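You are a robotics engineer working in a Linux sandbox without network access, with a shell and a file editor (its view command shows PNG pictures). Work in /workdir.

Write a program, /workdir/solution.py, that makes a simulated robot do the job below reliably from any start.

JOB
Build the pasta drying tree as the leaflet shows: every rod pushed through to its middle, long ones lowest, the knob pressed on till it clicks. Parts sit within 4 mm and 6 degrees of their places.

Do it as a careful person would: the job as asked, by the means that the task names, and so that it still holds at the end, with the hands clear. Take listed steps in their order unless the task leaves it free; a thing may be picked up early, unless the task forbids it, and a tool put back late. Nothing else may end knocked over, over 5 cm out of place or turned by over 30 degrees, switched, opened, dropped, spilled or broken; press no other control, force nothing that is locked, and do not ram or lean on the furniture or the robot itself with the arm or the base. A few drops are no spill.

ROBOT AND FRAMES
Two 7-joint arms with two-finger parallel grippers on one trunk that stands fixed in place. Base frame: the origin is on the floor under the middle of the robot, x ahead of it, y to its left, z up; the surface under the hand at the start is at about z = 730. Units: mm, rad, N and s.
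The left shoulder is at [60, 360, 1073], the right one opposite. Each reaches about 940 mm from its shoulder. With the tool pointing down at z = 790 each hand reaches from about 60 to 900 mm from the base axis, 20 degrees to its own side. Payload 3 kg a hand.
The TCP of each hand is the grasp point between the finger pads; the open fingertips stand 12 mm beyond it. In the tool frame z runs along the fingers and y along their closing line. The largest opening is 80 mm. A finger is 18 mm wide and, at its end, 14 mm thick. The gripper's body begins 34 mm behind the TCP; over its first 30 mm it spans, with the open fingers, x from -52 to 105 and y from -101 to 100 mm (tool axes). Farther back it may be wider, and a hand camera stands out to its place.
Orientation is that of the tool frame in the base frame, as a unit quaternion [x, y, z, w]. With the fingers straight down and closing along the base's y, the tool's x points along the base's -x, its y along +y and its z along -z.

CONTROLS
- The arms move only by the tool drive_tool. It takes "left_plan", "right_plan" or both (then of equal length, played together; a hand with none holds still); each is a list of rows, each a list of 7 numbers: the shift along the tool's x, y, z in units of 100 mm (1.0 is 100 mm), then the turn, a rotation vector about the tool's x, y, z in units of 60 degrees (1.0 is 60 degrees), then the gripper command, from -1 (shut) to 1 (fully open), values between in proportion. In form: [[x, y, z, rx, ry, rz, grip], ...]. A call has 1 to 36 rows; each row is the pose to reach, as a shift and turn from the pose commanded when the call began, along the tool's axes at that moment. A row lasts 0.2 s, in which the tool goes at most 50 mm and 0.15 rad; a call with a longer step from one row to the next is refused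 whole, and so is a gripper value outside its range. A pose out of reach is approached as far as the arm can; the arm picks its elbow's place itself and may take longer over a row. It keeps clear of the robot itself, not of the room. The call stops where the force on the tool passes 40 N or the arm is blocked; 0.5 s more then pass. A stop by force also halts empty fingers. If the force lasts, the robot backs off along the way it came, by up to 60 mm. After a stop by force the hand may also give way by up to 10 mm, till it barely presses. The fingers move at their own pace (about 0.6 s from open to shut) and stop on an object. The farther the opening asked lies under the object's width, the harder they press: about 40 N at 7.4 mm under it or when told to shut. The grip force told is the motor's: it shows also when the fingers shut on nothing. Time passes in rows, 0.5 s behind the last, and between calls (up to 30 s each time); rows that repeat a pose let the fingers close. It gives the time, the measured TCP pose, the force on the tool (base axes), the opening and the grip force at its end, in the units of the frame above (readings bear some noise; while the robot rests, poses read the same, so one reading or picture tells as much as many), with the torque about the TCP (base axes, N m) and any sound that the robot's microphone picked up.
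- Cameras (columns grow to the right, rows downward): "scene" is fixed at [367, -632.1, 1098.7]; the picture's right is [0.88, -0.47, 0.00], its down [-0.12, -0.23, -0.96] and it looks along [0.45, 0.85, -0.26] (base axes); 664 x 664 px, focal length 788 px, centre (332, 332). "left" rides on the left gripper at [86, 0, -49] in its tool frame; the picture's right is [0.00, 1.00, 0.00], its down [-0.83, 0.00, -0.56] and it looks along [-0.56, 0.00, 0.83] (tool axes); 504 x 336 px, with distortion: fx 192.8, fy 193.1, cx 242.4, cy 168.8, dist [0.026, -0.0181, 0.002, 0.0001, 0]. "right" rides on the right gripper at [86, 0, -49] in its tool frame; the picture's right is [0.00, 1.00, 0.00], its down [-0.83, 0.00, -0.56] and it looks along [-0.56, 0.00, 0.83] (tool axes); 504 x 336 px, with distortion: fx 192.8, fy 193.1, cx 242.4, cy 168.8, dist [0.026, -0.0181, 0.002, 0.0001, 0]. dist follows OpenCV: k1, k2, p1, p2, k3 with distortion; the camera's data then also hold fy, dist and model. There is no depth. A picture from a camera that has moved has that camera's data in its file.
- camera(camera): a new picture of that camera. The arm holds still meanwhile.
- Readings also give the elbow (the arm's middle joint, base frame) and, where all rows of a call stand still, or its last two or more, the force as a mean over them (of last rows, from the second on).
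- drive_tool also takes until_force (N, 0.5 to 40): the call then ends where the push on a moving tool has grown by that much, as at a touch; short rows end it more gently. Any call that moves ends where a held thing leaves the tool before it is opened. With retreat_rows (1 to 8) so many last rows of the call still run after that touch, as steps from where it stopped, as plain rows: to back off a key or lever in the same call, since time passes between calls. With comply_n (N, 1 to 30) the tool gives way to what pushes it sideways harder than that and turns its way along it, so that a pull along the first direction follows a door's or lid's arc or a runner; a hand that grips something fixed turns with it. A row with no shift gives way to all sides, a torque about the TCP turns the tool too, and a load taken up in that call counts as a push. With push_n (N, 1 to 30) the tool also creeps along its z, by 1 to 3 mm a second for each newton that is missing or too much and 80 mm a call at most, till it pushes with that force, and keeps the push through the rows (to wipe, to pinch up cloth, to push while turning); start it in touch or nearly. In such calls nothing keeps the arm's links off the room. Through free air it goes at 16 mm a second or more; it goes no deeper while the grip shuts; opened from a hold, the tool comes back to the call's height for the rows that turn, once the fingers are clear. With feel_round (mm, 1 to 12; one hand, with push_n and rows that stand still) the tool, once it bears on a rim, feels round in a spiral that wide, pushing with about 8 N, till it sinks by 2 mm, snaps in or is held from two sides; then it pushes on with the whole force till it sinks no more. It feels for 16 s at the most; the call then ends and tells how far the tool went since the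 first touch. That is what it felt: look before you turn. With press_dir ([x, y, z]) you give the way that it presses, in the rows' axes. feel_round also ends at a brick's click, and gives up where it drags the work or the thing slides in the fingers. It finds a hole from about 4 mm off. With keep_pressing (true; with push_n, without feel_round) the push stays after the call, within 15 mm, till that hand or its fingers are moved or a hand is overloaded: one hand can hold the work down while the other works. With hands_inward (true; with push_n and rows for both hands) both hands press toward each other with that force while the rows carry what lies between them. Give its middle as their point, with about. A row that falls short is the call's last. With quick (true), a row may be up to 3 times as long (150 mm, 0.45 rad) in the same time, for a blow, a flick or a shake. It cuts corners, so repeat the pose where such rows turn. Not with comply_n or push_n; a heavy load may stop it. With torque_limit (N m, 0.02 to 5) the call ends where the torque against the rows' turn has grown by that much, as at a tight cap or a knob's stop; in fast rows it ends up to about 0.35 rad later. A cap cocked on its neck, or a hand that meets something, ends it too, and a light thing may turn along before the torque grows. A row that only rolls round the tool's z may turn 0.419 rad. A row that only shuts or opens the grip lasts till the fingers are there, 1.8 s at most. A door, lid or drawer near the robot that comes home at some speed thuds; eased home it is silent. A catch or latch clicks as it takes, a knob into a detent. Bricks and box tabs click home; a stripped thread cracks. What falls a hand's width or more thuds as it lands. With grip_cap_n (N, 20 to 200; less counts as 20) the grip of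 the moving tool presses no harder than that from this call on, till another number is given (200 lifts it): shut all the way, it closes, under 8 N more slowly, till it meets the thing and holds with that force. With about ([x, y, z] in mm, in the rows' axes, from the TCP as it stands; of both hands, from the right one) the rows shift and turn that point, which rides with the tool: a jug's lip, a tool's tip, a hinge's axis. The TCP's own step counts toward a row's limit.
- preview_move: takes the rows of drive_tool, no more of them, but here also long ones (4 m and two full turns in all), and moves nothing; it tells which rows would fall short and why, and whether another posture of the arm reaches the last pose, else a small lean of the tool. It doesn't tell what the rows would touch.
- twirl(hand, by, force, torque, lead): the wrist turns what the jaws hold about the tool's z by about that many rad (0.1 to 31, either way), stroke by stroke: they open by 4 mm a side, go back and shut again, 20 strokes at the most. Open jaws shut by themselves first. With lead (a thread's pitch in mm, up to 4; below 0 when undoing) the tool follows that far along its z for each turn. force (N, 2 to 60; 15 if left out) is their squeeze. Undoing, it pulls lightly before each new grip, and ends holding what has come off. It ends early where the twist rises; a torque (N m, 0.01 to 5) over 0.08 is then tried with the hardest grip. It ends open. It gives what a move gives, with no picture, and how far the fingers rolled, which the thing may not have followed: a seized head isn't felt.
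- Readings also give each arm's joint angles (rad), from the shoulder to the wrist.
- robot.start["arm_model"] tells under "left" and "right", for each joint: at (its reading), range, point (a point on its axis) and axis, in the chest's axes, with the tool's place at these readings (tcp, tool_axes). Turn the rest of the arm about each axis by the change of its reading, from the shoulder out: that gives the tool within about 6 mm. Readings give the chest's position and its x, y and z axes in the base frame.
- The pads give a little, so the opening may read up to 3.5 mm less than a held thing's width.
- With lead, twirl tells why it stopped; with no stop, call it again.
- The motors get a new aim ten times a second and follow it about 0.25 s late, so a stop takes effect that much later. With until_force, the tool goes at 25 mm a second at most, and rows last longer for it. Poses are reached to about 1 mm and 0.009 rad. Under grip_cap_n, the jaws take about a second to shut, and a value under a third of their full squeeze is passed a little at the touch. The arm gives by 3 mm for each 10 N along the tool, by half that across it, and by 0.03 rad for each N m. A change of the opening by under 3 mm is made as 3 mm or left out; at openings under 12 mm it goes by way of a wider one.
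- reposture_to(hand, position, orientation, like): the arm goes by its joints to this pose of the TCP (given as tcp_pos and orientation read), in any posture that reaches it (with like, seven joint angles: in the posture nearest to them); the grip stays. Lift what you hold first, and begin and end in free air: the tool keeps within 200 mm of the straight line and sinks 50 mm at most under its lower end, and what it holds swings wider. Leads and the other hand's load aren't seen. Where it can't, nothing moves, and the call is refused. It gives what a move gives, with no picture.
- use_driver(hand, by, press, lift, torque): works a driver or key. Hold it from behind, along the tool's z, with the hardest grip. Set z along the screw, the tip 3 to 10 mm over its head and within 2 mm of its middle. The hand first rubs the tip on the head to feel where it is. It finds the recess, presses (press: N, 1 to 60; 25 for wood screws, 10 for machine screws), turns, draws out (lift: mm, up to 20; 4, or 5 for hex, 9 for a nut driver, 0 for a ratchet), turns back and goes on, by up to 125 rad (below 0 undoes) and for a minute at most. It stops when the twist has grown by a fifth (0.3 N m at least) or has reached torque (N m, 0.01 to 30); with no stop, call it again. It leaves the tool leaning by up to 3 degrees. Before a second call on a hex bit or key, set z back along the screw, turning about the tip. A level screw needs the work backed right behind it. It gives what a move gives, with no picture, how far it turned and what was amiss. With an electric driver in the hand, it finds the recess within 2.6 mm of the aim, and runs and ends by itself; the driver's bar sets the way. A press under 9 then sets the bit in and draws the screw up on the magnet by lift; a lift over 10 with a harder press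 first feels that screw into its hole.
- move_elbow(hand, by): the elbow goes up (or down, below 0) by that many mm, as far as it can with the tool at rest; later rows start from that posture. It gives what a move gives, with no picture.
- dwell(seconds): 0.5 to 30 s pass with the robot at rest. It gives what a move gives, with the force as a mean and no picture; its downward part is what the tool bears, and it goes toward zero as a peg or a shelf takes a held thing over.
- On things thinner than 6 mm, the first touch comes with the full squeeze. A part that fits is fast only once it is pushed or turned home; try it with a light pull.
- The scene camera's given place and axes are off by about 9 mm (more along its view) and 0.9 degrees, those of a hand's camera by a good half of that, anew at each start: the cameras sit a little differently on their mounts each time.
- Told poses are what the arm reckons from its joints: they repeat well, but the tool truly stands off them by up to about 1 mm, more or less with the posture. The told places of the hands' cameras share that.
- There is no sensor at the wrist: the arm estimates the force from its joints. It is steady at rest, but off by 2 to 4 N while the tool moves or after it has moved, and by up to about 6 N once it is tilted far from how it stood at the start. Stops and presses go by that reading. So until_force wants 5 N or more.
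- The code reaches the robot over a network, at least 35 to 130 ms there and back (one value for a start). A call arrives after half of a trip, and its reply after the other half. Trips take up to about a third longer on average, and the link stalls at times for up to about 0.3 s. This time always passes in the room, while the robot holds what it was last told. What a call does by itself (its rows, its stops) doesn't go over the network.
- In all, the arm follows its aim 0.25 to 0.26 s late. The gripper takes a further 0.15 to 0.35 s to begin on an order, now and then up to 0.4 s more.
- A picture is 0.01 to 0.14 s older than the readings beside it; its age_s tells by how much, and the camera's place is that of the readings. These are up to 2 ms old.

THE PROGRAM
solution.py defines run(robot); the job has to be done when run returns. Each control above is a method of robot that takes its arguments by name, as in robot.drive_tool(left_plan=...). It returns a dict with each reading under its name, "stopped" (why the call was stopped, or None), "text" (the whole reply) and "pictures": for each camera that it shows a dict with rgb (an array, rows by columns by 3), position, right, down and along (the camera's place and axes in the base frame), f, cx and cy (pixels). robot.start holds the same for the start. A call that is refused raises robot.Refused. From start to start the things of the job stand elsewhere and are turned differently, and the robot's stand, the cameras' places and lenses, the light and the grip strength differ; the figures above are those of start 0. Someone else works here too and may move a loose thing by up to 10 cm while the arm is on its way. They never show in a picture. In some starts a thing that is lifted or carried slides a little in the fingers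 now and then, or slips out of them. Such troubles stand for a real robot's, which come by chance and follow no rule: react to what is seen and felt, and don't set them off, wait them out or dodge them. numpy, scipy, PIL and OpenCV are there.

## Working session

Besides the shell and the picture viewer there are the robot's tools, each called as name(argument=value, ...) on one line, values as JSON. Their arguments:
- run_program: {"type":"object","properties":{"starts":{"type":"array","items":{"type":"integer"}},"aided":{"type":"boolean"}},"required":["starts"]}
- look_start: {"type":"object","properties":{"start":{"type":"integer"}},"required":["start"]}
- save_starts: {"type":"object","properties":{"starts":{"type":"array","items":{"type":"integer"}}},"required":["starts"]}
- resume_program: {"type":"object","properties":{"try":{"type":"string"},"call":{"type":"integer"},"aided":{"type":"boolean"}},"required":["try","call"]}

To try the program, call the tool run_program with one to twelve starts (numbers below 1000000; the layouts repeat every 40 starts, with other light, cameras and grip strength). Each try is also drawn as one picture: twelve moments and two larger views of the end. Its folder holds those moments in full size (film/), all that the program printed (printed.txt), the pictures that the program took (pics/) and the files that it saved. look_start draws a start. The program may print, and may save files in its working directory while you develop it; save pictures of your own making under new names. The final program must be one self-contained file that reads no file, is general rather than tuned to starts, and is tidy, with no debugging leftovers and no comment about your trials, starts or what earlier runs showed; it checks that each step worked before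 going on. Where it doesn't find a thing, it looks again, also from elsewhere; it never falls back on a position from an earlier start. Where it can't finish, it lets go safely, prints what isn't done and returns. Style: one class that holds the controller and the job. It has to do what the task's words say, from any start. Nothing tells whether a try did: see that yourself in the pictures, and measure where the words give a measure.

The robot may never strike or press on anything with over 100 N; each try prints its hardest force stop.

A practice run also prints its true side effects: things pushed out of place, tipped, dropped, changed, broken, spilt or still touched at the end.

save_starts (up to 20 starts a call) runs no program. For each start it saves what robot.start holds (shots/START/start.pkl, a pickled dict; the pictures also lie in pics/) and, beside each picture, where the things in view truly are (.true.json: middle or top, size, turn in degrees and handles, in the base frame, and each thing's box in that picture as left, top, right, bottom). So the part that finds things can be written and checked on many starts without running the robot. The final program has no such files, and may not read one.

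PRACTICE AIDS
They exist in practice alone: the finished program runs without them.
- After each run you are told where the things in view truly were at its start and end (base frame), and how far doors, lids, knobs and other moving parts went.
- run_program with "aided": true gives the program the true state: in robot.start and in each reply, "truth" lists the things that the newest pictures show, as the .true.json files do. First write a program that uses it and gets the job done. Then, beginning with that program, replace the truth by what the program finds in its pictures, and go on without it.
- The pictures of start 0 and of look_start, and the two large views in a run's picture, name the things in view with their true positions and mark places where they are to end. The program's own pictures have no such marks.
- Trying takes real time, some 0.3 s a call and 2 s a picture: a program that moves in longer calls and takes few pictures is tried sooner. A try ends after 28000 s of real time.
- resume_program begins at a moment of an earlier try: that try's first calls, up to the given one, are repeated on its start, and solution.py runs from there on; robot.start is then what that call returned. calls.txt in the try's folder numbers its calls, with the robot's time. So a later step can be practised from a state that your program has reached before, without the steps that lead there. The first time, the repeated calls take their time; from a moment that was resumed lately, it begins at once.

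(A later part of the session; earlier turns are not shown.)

View /workdir/runs/063_start405/film.png

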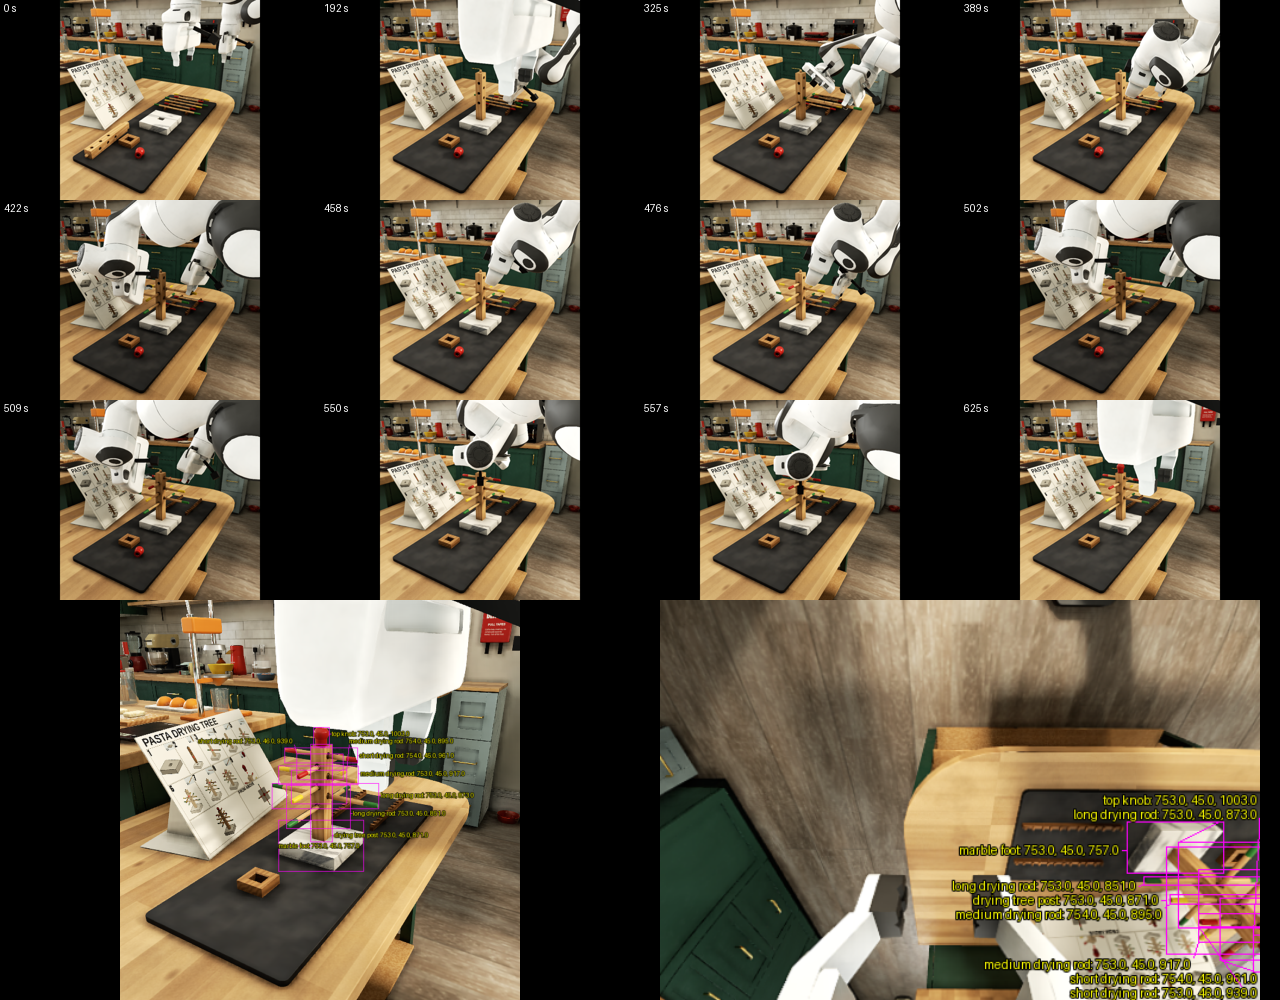

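```bash
cd /workdir; head -5 runs/063_start405/calls.txt | cut -c1-200; for s in 401 402 403 404 405 406 407 408 409 410; do echo $s snap=$(grep -c -i -E "snap|click" runs/063_start$s/calls.txt) $(grep -c -i "left the tool" runs/063_start$s/calls.txt); done
```

```text
1 3.8 s reposture_to
2 3.9 s camera
3 6.5 s reposture_to
4 8.8 s reposture_to
5 10.4 s reposture_to
401 snap=0 0
402 snap=0 0
403 snap=0 0
404 snap=0 0
405 snap=0 0
406 snap=0 0
407 snap=0 0
408 snap=0 0
409 snap=0 0
410 snap=0 0
```

run_program(starts=[760,411,412,413,414,415,416,417,418,419])

```text
start 760: the program ran to its end; ended at 516 s after 503 calls; force stops 0; side effects: none; picture: runs/064_start760/film.png
truly, at the start (base frame, mm): marble foot middle [757.0, 196.0, 757.0], turned -87.0 degrees; drying tree post middle [933.0, 276.0, 746.0], turned 157.0 degrees; long drying rod middle [772.0, -78.0, 759.0], turned 3.0 degrees; long drying rod middle [766.0, 42.0, 759.0], turned 3.0 degrees; medium drying rod middle [777.0, -158.0, 759.0], turned 3.0 degrees; medium drying rod middle [770.0, -38.0, 759.0], turned 3.0 degrees; short drying rod middle [768.0, 2.0, 759.0], turned 3.0 degrees; short drying rod middle [775.0, -118.0, 759.0], turned 3.0 degrees; top knob middle [692.0, 377.0, 757.0], turned 6.0 degrees; black work board middle [758.0, 186.0, 746.0], turned -87.0 degrees
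truly, at the end (base frame, mm): marble foot middle [757.0, 196.0, 757.0], turned -87.0 degrees; drying tree post middle [757.0, 196.0, 871.0], turned 93.0 degrees; long drying rod middle [758.0, 197.0, 873.0], turned 3.0 degrees; long drying rod middle [758.0, 196.0, 851.0], turned 93.0 degrees; medium drying rod middle [758.0, 196.0, 895.0], turned 93.0 degrees; medium drying rod middle [758.0, 197.0, 917.0], turned 3.0 degrees; short drying rod middle [758.0, 196.0, 961.0], turned 3.0 degrees; short drying rod middle [758.0, 197.0, 939.0], turned 93.0 degrees; top knob middle [757.0, 196.0, 1003.0], turned 131.0 degrees
The drying tree is built.

start 411: the program ran to its end; ended at 569 s after 526 calls; force stops 0; side effects: none; picture: runs/064_start411/film.png
truly, at the start (base frame, mm): marble foot middle [743.0, 145.0, 757.0], turned -90.0 degrees; drying tree post middle [870.0, 210.0, 758.0], turned -7.0 degrees; long drying rod middle [742.0, -130.0, 759.0], turned 0.0 degrees; long drying rod middle [742.0, -10.0, 759.0], turned 0.0 degrees; medium drying rod middle [742.0, -210.0, 759.0], turned 0.0 degrees; medium drying rod middle [742.0, -90.0, 759.0], turned 0.0 degrees; short drying rod middle [742.0, -50.0, 759.0], turned 0.0 degrees; short drying rod middle [742.0, -170.0, 759.0], turned 0.0 degrees; top knob middle [730.0, 469.0, 757.0], turned 99.0 degrees; black work board middle [743.0, 135.0, 746.0], turned -90.0 degrees
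truly, at the end (base frame, mm): marble foot middle [743.0, 145.0, 757.0], turned -90.0 degrees; drying tree post middle [743.0, 146.0, 871.0], turned 90.0 degrees; long drying rod middle [742.0, 146.0, 873.0], turned 0.0 degrees; long drying rod middle [742.0, 146.0, 851.0], turned 90.0 degrees; medium drying rod middle [742.0, 146.0, 895.0], turned 90.0 degrees; medium drying rod middle [743.0, 146.0, 917.0], turned 0.0 degrees; short drying rod middle [743.0, 146.0, 961.0], turned 0.0 degrees; short drying rod middle [742.0, 145.0, 939.0], turned 90.0 degrees; top knob middle [743.0, 146.0, 1003.0], turned 100.0 degrees
Setback: the left arm stopped on its way: stopped (left hand): the held thing left the tool; the commanded pose is now the measured one; looking again.
The drying tree is built.

start 412: the program ran to its end; ended at 570 s after 511 calls; force stops 0; side effects: none; picture: runs/064_start412/film.png
truly, at the start (base frame, mm): marble foot middle [760.0, 5.0, 757.0], turned -91.0 degrees; drying tree post middle [884.0, 103.0, 758.0], turned -176.0 degrees; long drying rod middle [757.0, -270.0, 759.0], turned -1.0 degrees; long drying rod middle [758.0, -150.0, 759.0], turned -1.0 degrees; medium drying rod middle [756.0, -350.0, 759.0], turned -1.0 degrees; medium drying rod middle [757.0, -230.0, 759.0], turned -1.0 degrees; short drying rod middle [758.0, -190.0, 759.0], turned -1.0 degrees; short drying rod middle [757.0, -310.0, 759.0], turned -1.0 degrees; top knob middle [697.0, 298.0, 757.0], turned -30.0 degrees; black work board middle [760.0, -5.0, 746.0], turned -91.0 degrees
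truly, at the end (base frame, mm): marble foot middle [760.0, 5.0, 757.0], turned -91.0 degrees; drying tree post middle [760.0, 5.0, 871.0], turned 90.0 degrees; long drying rod middle [760.0, 5.0, 873.0], turned 0.0 degrees; long drying rod middle [760.0, 5.0, 851.0], turned 90.0 degrees; medium drying rod middle [759.0, 5.0, 895.0], turned 90.0 degrees; medium drying rod middle [760.0, 5.0, 917.0], turned 0.0 degrees; short drying rod middle [759.0, 6.0, 961.0], turned 0.0 degrees; short drying rod middle [759.0, 5.0, 939.0], turned 90.0 degrees; top knob middle [760.0, 5.0, 1003.0], turned 92.0 degrees
Setback: the knob part did not come up; looking again.
The drying tree is built.

start 413: the program ran to its end; ended at 494 s after 468 calls; force stops 0; side effects: none; picture: runs/064_start413/film.png
truly, at the start (base frame, mm): marble foot middle [760.0, 182.0, 757.0], turned -88.0 degrees; drying tree post middle [853.0, 413.0, 758.0], turned 26.0 degrees; long drying rod middle [768.0, -93.0, 759.0], turned 2.0 degrees; long drying rod middle [765.0, 27.0, 759.0], turned 2.0 degrees; medium drying rod middle [771.0, -173.0, 759.0], turned 2.0 degrees; medium drying rod middle [767.0, -53.0, 759.0], turned 2.0 degrees; short drying rod middle [766.0, -13.0, 759.0], turned 2.0 degrees; short drying rod middle [770.0, -133.0, 759.0], turned 2.0 degrees; top knob middle [716.0, 345.0, 757.0], turned 119.0 degrees; black work board middle [760.0, 172.0, 746.0], turned -88.0 degrees
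truly, at the end (base frame, mm): marble foot middle [760.0, 182.0, 757.0], turned -88.0 degrees; drying tree post middle [760.0, 182.0, 871.0], turned 92.0 degrees; long drying rod middle [760.0, 181.0, 851.0], turned 92.0 degrees; long drying rod middle [760.0, 182.0, 873.0], turned 2.0 degrees; medium drying rod middle [760.0, 181.0, 895.0], turned 92.0 degrees; medium drying rod middle [760.0, 182.0, 917.0], turned 2.0 degrees; short drying rod middle [760.0, 182.0, 961.0], turned 2.0 degrees; short drying rod middle [760.0, 181.0, 939.0], turned 92.0 degrees; top knob middle [760.0, 182.0, 1003.0], turned 104.0 degrees
The drying tree is built.

start 414: the program ran to its end; ended at 526 s after 504 calls; force stops 0; side effects: none; picture: runs/064_start414/film.png
truly, at the start (base frame, mm): marble foot middle [785.0, 130.0, 757.0], turned -85.0 degrees; drying tree post middle [891.0, 196.0, 758.0], turned 174.0 degrees; long drying rod middle [808.0, -144.0, 759.0], turned 5.0 degrees; long drying rod middle [798.0, -24.0, 759.0], turned 5.0 degrees; medium drying rod middle [815.0, -223.0, 759.0], turned 5.0 degrees; medium drying rod middle [805.0, -104.0, 759.0], turned 5.0 degrees; short drying rod middle [802.0, -64.0, 759.0], turned 5.0 degrees; short drying rod middle [812.0, -183.0, 759.0], turned 5.0 degrees; top knob middle [680.0, 133.0, 757.0], turned -41.0 degrees; black work board middle [786.0, 121.0, 746.0], turned -85.0 degrees
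truly, at the end (base frame, mm): marble foot middle [785.0, 130.0, 757.0], turned -85.0 degrees; drying tree post middle [786.0, 131.0, 871.0], turned 95.0 degrees; long drying rod middle [785.0, 131.0, 873.0], turned 5.0 degrees; long drying rod middle [786.0, 130.0, 851.0], turned 95.0 degrees; medium drying rod middle [786.0, 131.0, 895.0], turned 95.0 degrees; medium drying rod middle [786.0, 131.0, 917.0], turned 5.0 degrees; short drying rod middle [786.0, 131.0, 961.0], turned 5.0 degrees; short drying rod middle [786.0, 132.0, 939.0], turned 95.0 degrees; top knob middle [786.0, 131.0, 1003.0], turned 73.0 degrees
The drying tree is built.

start 415: the program ran to its end; ended at 513 s after 483 calls; force stops 0; side effects: none; picture: runs/064_start415/film.png
truly, at the start (base frame, mm): marble foot middle [792.0, 103.0, 757.0], turned -92.0 degrees; drying tree post middle [903.0, 353.0, 758.0], turned -12.0 degrees; long drying rod middle [781.0, -172.0, 759.0], turned -2.0 degrees; long drying rod middle [786.0, -52.0, 759.0], turned -2.0 degrees; medium drying rod middle [778.0, -252.0, 759.0], turned -2.0 degrees; medium drying rod middle [783.0, -132.0, 759.0], turned -2.0 degrees; short drying rod middle [784.0, -92.0, 759.0], turned -2.0 degrees; short drying rod middle [780.0, -212.0, 759.0], turned -2.0 degrees; top knob middle [756.0, 459.0, 757.0], turned -113.0 degrees; black work board middle [791.0, 93.0, 746.0], turned -92.0 degrees
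truly, at the end (base frame, mm): marble foot middle [792.0, 103.0, 757.0], turned -92.0 degrees; drying tree post middle [792.0, 103.0, 871.0], turned 88.0 degrees; long drying rod middle [791.0, 103.0, 873.0], turned -3.0 degrees; long drying rod middle [791.0, 102.0, 851.0], turned 88.0 degrees; medium drying rod middle [792.0, 103.0, 895.0], turned 88.0 degrees; medium drying rod middle [792.0, 103.0, 917.0], turned -2.0 degrees; short drying rod middle [792.0, 103.0, 961.0], turned -2.0 degrees; short drying rod middle [791.0, 102.0, 939.0], turned 88.0 degrees; top knob middle [792.0, 103.0, 1003.0], turned 72.0 degrees
The drying tree is built.

start 416: the program ran to its end; ended at 482 s after 489 calls; force stops 0; side effects: none; picture: runs/064_start416/film.png
truly, at the start (base frame, mm): marble foot middle [740.0, 63.0, 757.0], turned -87.0 degrees; drying tree post middle [797.0, 367.0, 758.0], turned 79.0 degrees; long drying rod middle [753.0, -211.0, 759.0], turned 3.0 degrees; long drying rod middle [747.0, -91.0, 759.0], turned 3.0 degrees; medium drying rod middle [757.0, -291.0, 759.0], turned 3.0 degrees; medium drying rod middle [751.0, -171.0, 759.0], turned 3.0 degrees; short drying rod middle [749.0, -131.0, 759.0], turned 3.0 degrees; short drying rod middle [755.0, -251.0, 759.0], turned 3.0 degrees; top knob middle [658.0, 359.0, 757.0], turned -163.0 degrees; black work board middle [740.0, 53.0, 746.0], turned -87.0 degrees
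truly, at the end (base frame, mm): marble foot middle [740.0, 63.0, 757.0], turned -87.0 degrees; drying tree post middle [740.0, 63.0, 871.0], turned 92.0 degrees; long drying rod middle [740.0, 63.0, 873.0], turned 2.0 degrees; long drying rod middle [739.0, 63.0, 851.0], turned 93.0 degrees; medium drying rod middle [739.0, 63.0, 895.0], turned 92.0 degrees; medium drying rod middle [740.0, 63.0, 917.0], turned 2.0 degrees; short drying rod middle [740.0, 63.0, 961.0], turned 2.0 degrees; short drying rod middle [739.0, 64.0, 939.0], turned 92.0 degrees; top knob middle [740.0, 63.0, 1003.0], turned 104.0 degrees
The drying tree is built.

start 417: the program ran to its end; ended at 508 s after 505 calls; force stops 0; side effects: none; picture: runs/064_start417/film.png
truly, at the start (base frame, mm): marble foot middle [724.0, 63.0, 757.0], turned -91.0 degrees; drying tree post middle [810.0, 178.0, 758.0], turned -178.0 degrees; long drying rod middle [720.0, -212.0, 759.0], turned -1.0 degrees; long drying rod middle [722.0, -92.0, 759.0], turned -1.0 degrees; medium drying rod middle [718.0, -292.0, 759.0], turned -1.0 degrees; medium drying rod middle [720.0, -172.0, 759.0], turned -1.0 degrees; short drying rod middle [721.0, -132.0, 759.0], turned -1.0 degrees; short drying rod middle [719.0, -252.0, 759.0], turned -1.0 degrees; top knob middle [702.0, 232.0, 757.0], turned -35.0 degrees; black work board middle [724.0, 53.0, 746.0], turned -91.0 degrees
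truly, at the end (base frame, mm): marble foot middle [724.0, 63.0, 757.0], turned -91.0 degrees; drying tree post middle [724.0, 63.0, 871.0], turned 89.0 degrees; long drying rod middle [724.0, 63.0, 851.0], turned 89.0 degrees; long drying rod middle [724.0, 63.0, 873.0], turned -1.0 degrees; medium drying rod middle [724.0, 64.0, 895.0], turned 89.0 degrees; medium drying rod middle [724.0, 63.0, 917.0], turned -1.0 degrees; short drying rod middle [725.0, 63.0, 961.0], turned -1.0 degrees; short drying rod middle [724.0, 64.0, 939.0], turned 89.0 degrees; top knob middle [724.0, 63.0, 1003.0], turned 101.0 degrees
The drying tree is built.

start 418: the program ran to its end; ended at 514 s after 485 calls; force stops 0; side effects: none; picture: runs/064_start418/film.png
truly, at the start (base frame, mm): marble foot middle [732.0, 61.0, 757.0], turned -88.0 degrees; drying tree post middle [804.0, 308.0, 758.0], turned -81.0 degrees; long drying rod middle [741.0, -214.0, 759.0], turned 2.0 degrees; long drying rod middle [737.0, -94.0, 759.0], turned 2.0 degrees; medium drying rod middle [744.0, -294.0, 759.0], turned 2.0 degrees; medium drying rod middle [740.0, -174.0, 759.0], turned 2.0 degrees; short drying rod middle [738.0, -134.0, 759.0], turned 2.0 degrees; short drying rod middle [742.0, -254.0, 759.0], turned 2.0 degrees; top knob middle [616.0, 142.0, 757.0], turned 161.0 degrees; black work board middle [732.0, 51.0, 746.0], turned -88.0 degrees
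truly, at the end (base frame, mm): marble foot middle [732.0, 61.0, 757.0], turned -88.0 degrees; drying tree post middle [732.0, 61.0, 871.0], turned 92.0 degrees; long drying rod middle [732.0, 60.0, 873.0], turned 2.0 degrees; long drying rod middle [731.0, 60.0, 851.0], turned 92.0 degrees; medium drying rod middle [731.0, 60.0, 895.0], turned 92.0 degrees; medium drying rod middle [732.0, 60.0, 917.0], turned 2.0 degrees; short drying rod middle [732.0, 60.0, 961.0], turned 2.0 degrees; short drying rod middle [731.0, 61.0, 939.0], turned 92.0 degrees; top knob middle [732.0, 61.0, 1003.0], turned 105.0 degrees
The drying tree is built.

start 419: the program ran to its end; ended at 544 s after 522 calls; force stops 0; side effects: none; picture: runs/064_start419/film.png
truly, at the start (base frame, mm): marble foot middle [778.0, 125.0, 757.0], turned -91.0 degrees; drying tree post middle [909.0, 247.0, 758.0], turned 176.0 degrees; long drying rod middle [773.0, -150.0, 759.0], turned -1.0 degrees; long drying rod middle [775.0, -30.0, 759.0], turned -1.0 degrees; medium drying rod middle [772.0, -230.0, 759.0], turned -1.0 degrees; medium drying rod middle [774.0, -110.0, 759.0], turned -1.0 degrees; short drying rod middle [774.0, -70.0, 759.0], turned -1.0 degrees; short drying rod middle [772.0, -190.0, 759.0], turned -1.0 degrees; top knob middle [701.0, 455.0, 757.0], turned -176.0 degrees; black work board middle [777.0, 115.0, 746.0], turned -91.0 degrees
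truly, at the end (base frame, mm): marble foot middle [778.0, 125.0, 757.0], turned -91.0 degrees; drying tree post middle [778.0, 125.0, 871.0], turned 89.0 degrees; long drying rod middle [777.0, 125.0, 873.0], turned -1.0 degrees; long drying rod middle [777.0, 123.0, 851.0], turned 89.0 degrees; medium drying rod middle [777.0, 125.0, 895.0], turned 89.0 degrees; medium drying rod middle [777.0, 125.0, 917.0], turned -1.0 degrees; short drying rod middle [778.0, 125.0, 961.0], turned -1.0 degrees; short drying rod middle [777.0, 125.0, 939.0], turned 89.0 degrees; top knob middle [778.0, 125.0, 1003.0], turned 72.0 degrees
Setback: the right arm stopped on its way: stopped (right hand): the held thing left the tool; the commanded pose is now the measured one; looking again.
The drying tree is built.
```

```bash
cd /workdir && cmp solution.py runs/064_start419/solution.py && cmp solution.py runs/063_start401/solution.py && echo "same file as in runs 063 and 064"; grep -nE "exec\(|pickle|truth|[^_]open\(" solution.py; tail -n 3 solution.py; for d in runs/063_* runs/064_*; do n=$(grep -c Setback $d/printed.txt); [ $n -gt 0 ] && echo $d $n; done
```

```text
same file as in runs 063 and 064

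def run(robot):
    PastaTree(robot).run()
runs/063_start402 1
runs/063_start405 2
runs/064_start411 1
runs/064_start412 1
runs/064_start419 1
```

View /workdir/runs/064_start412/film.png

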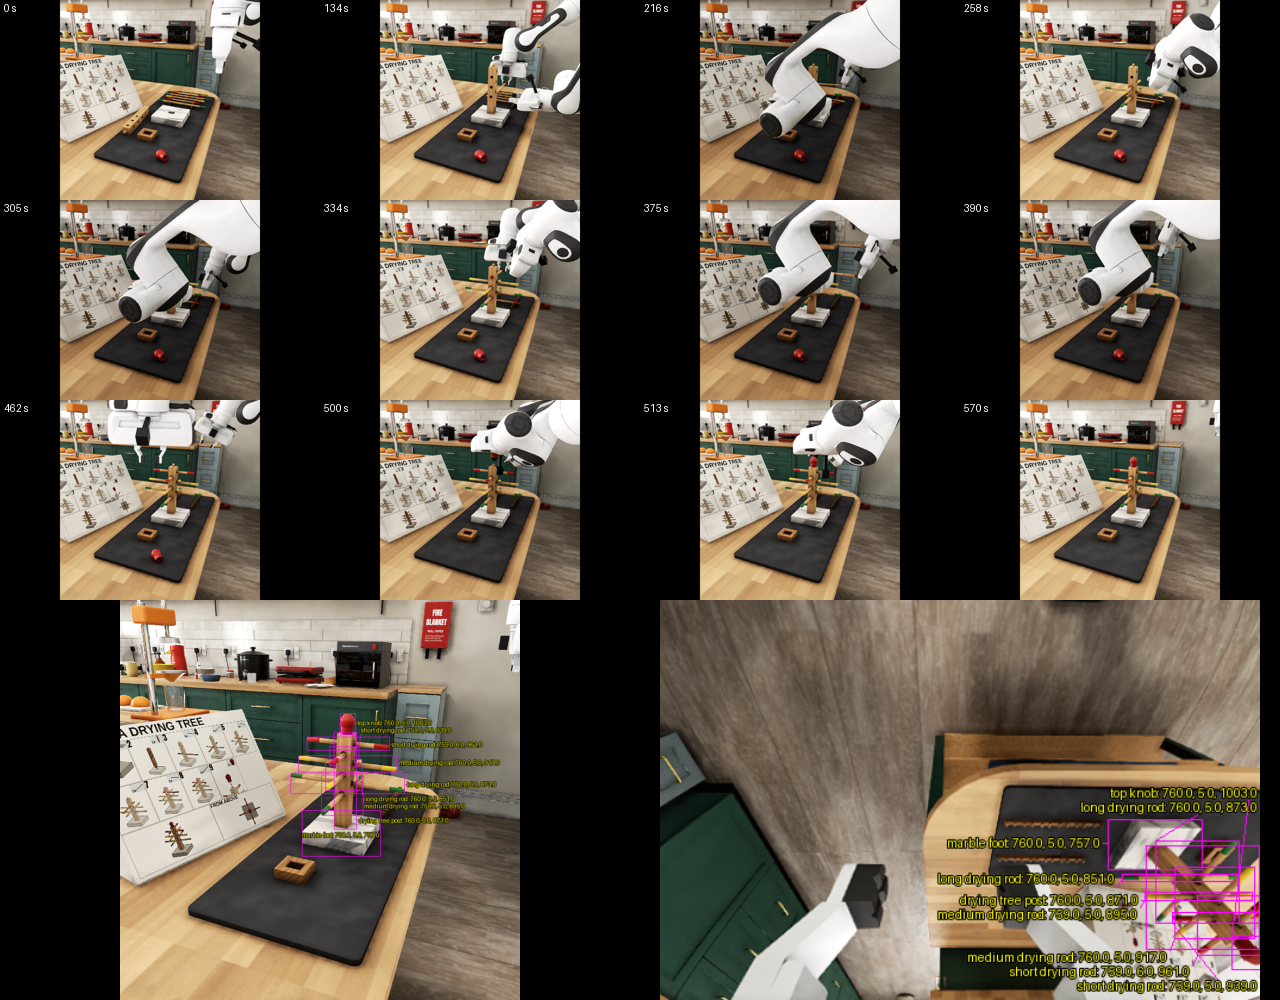

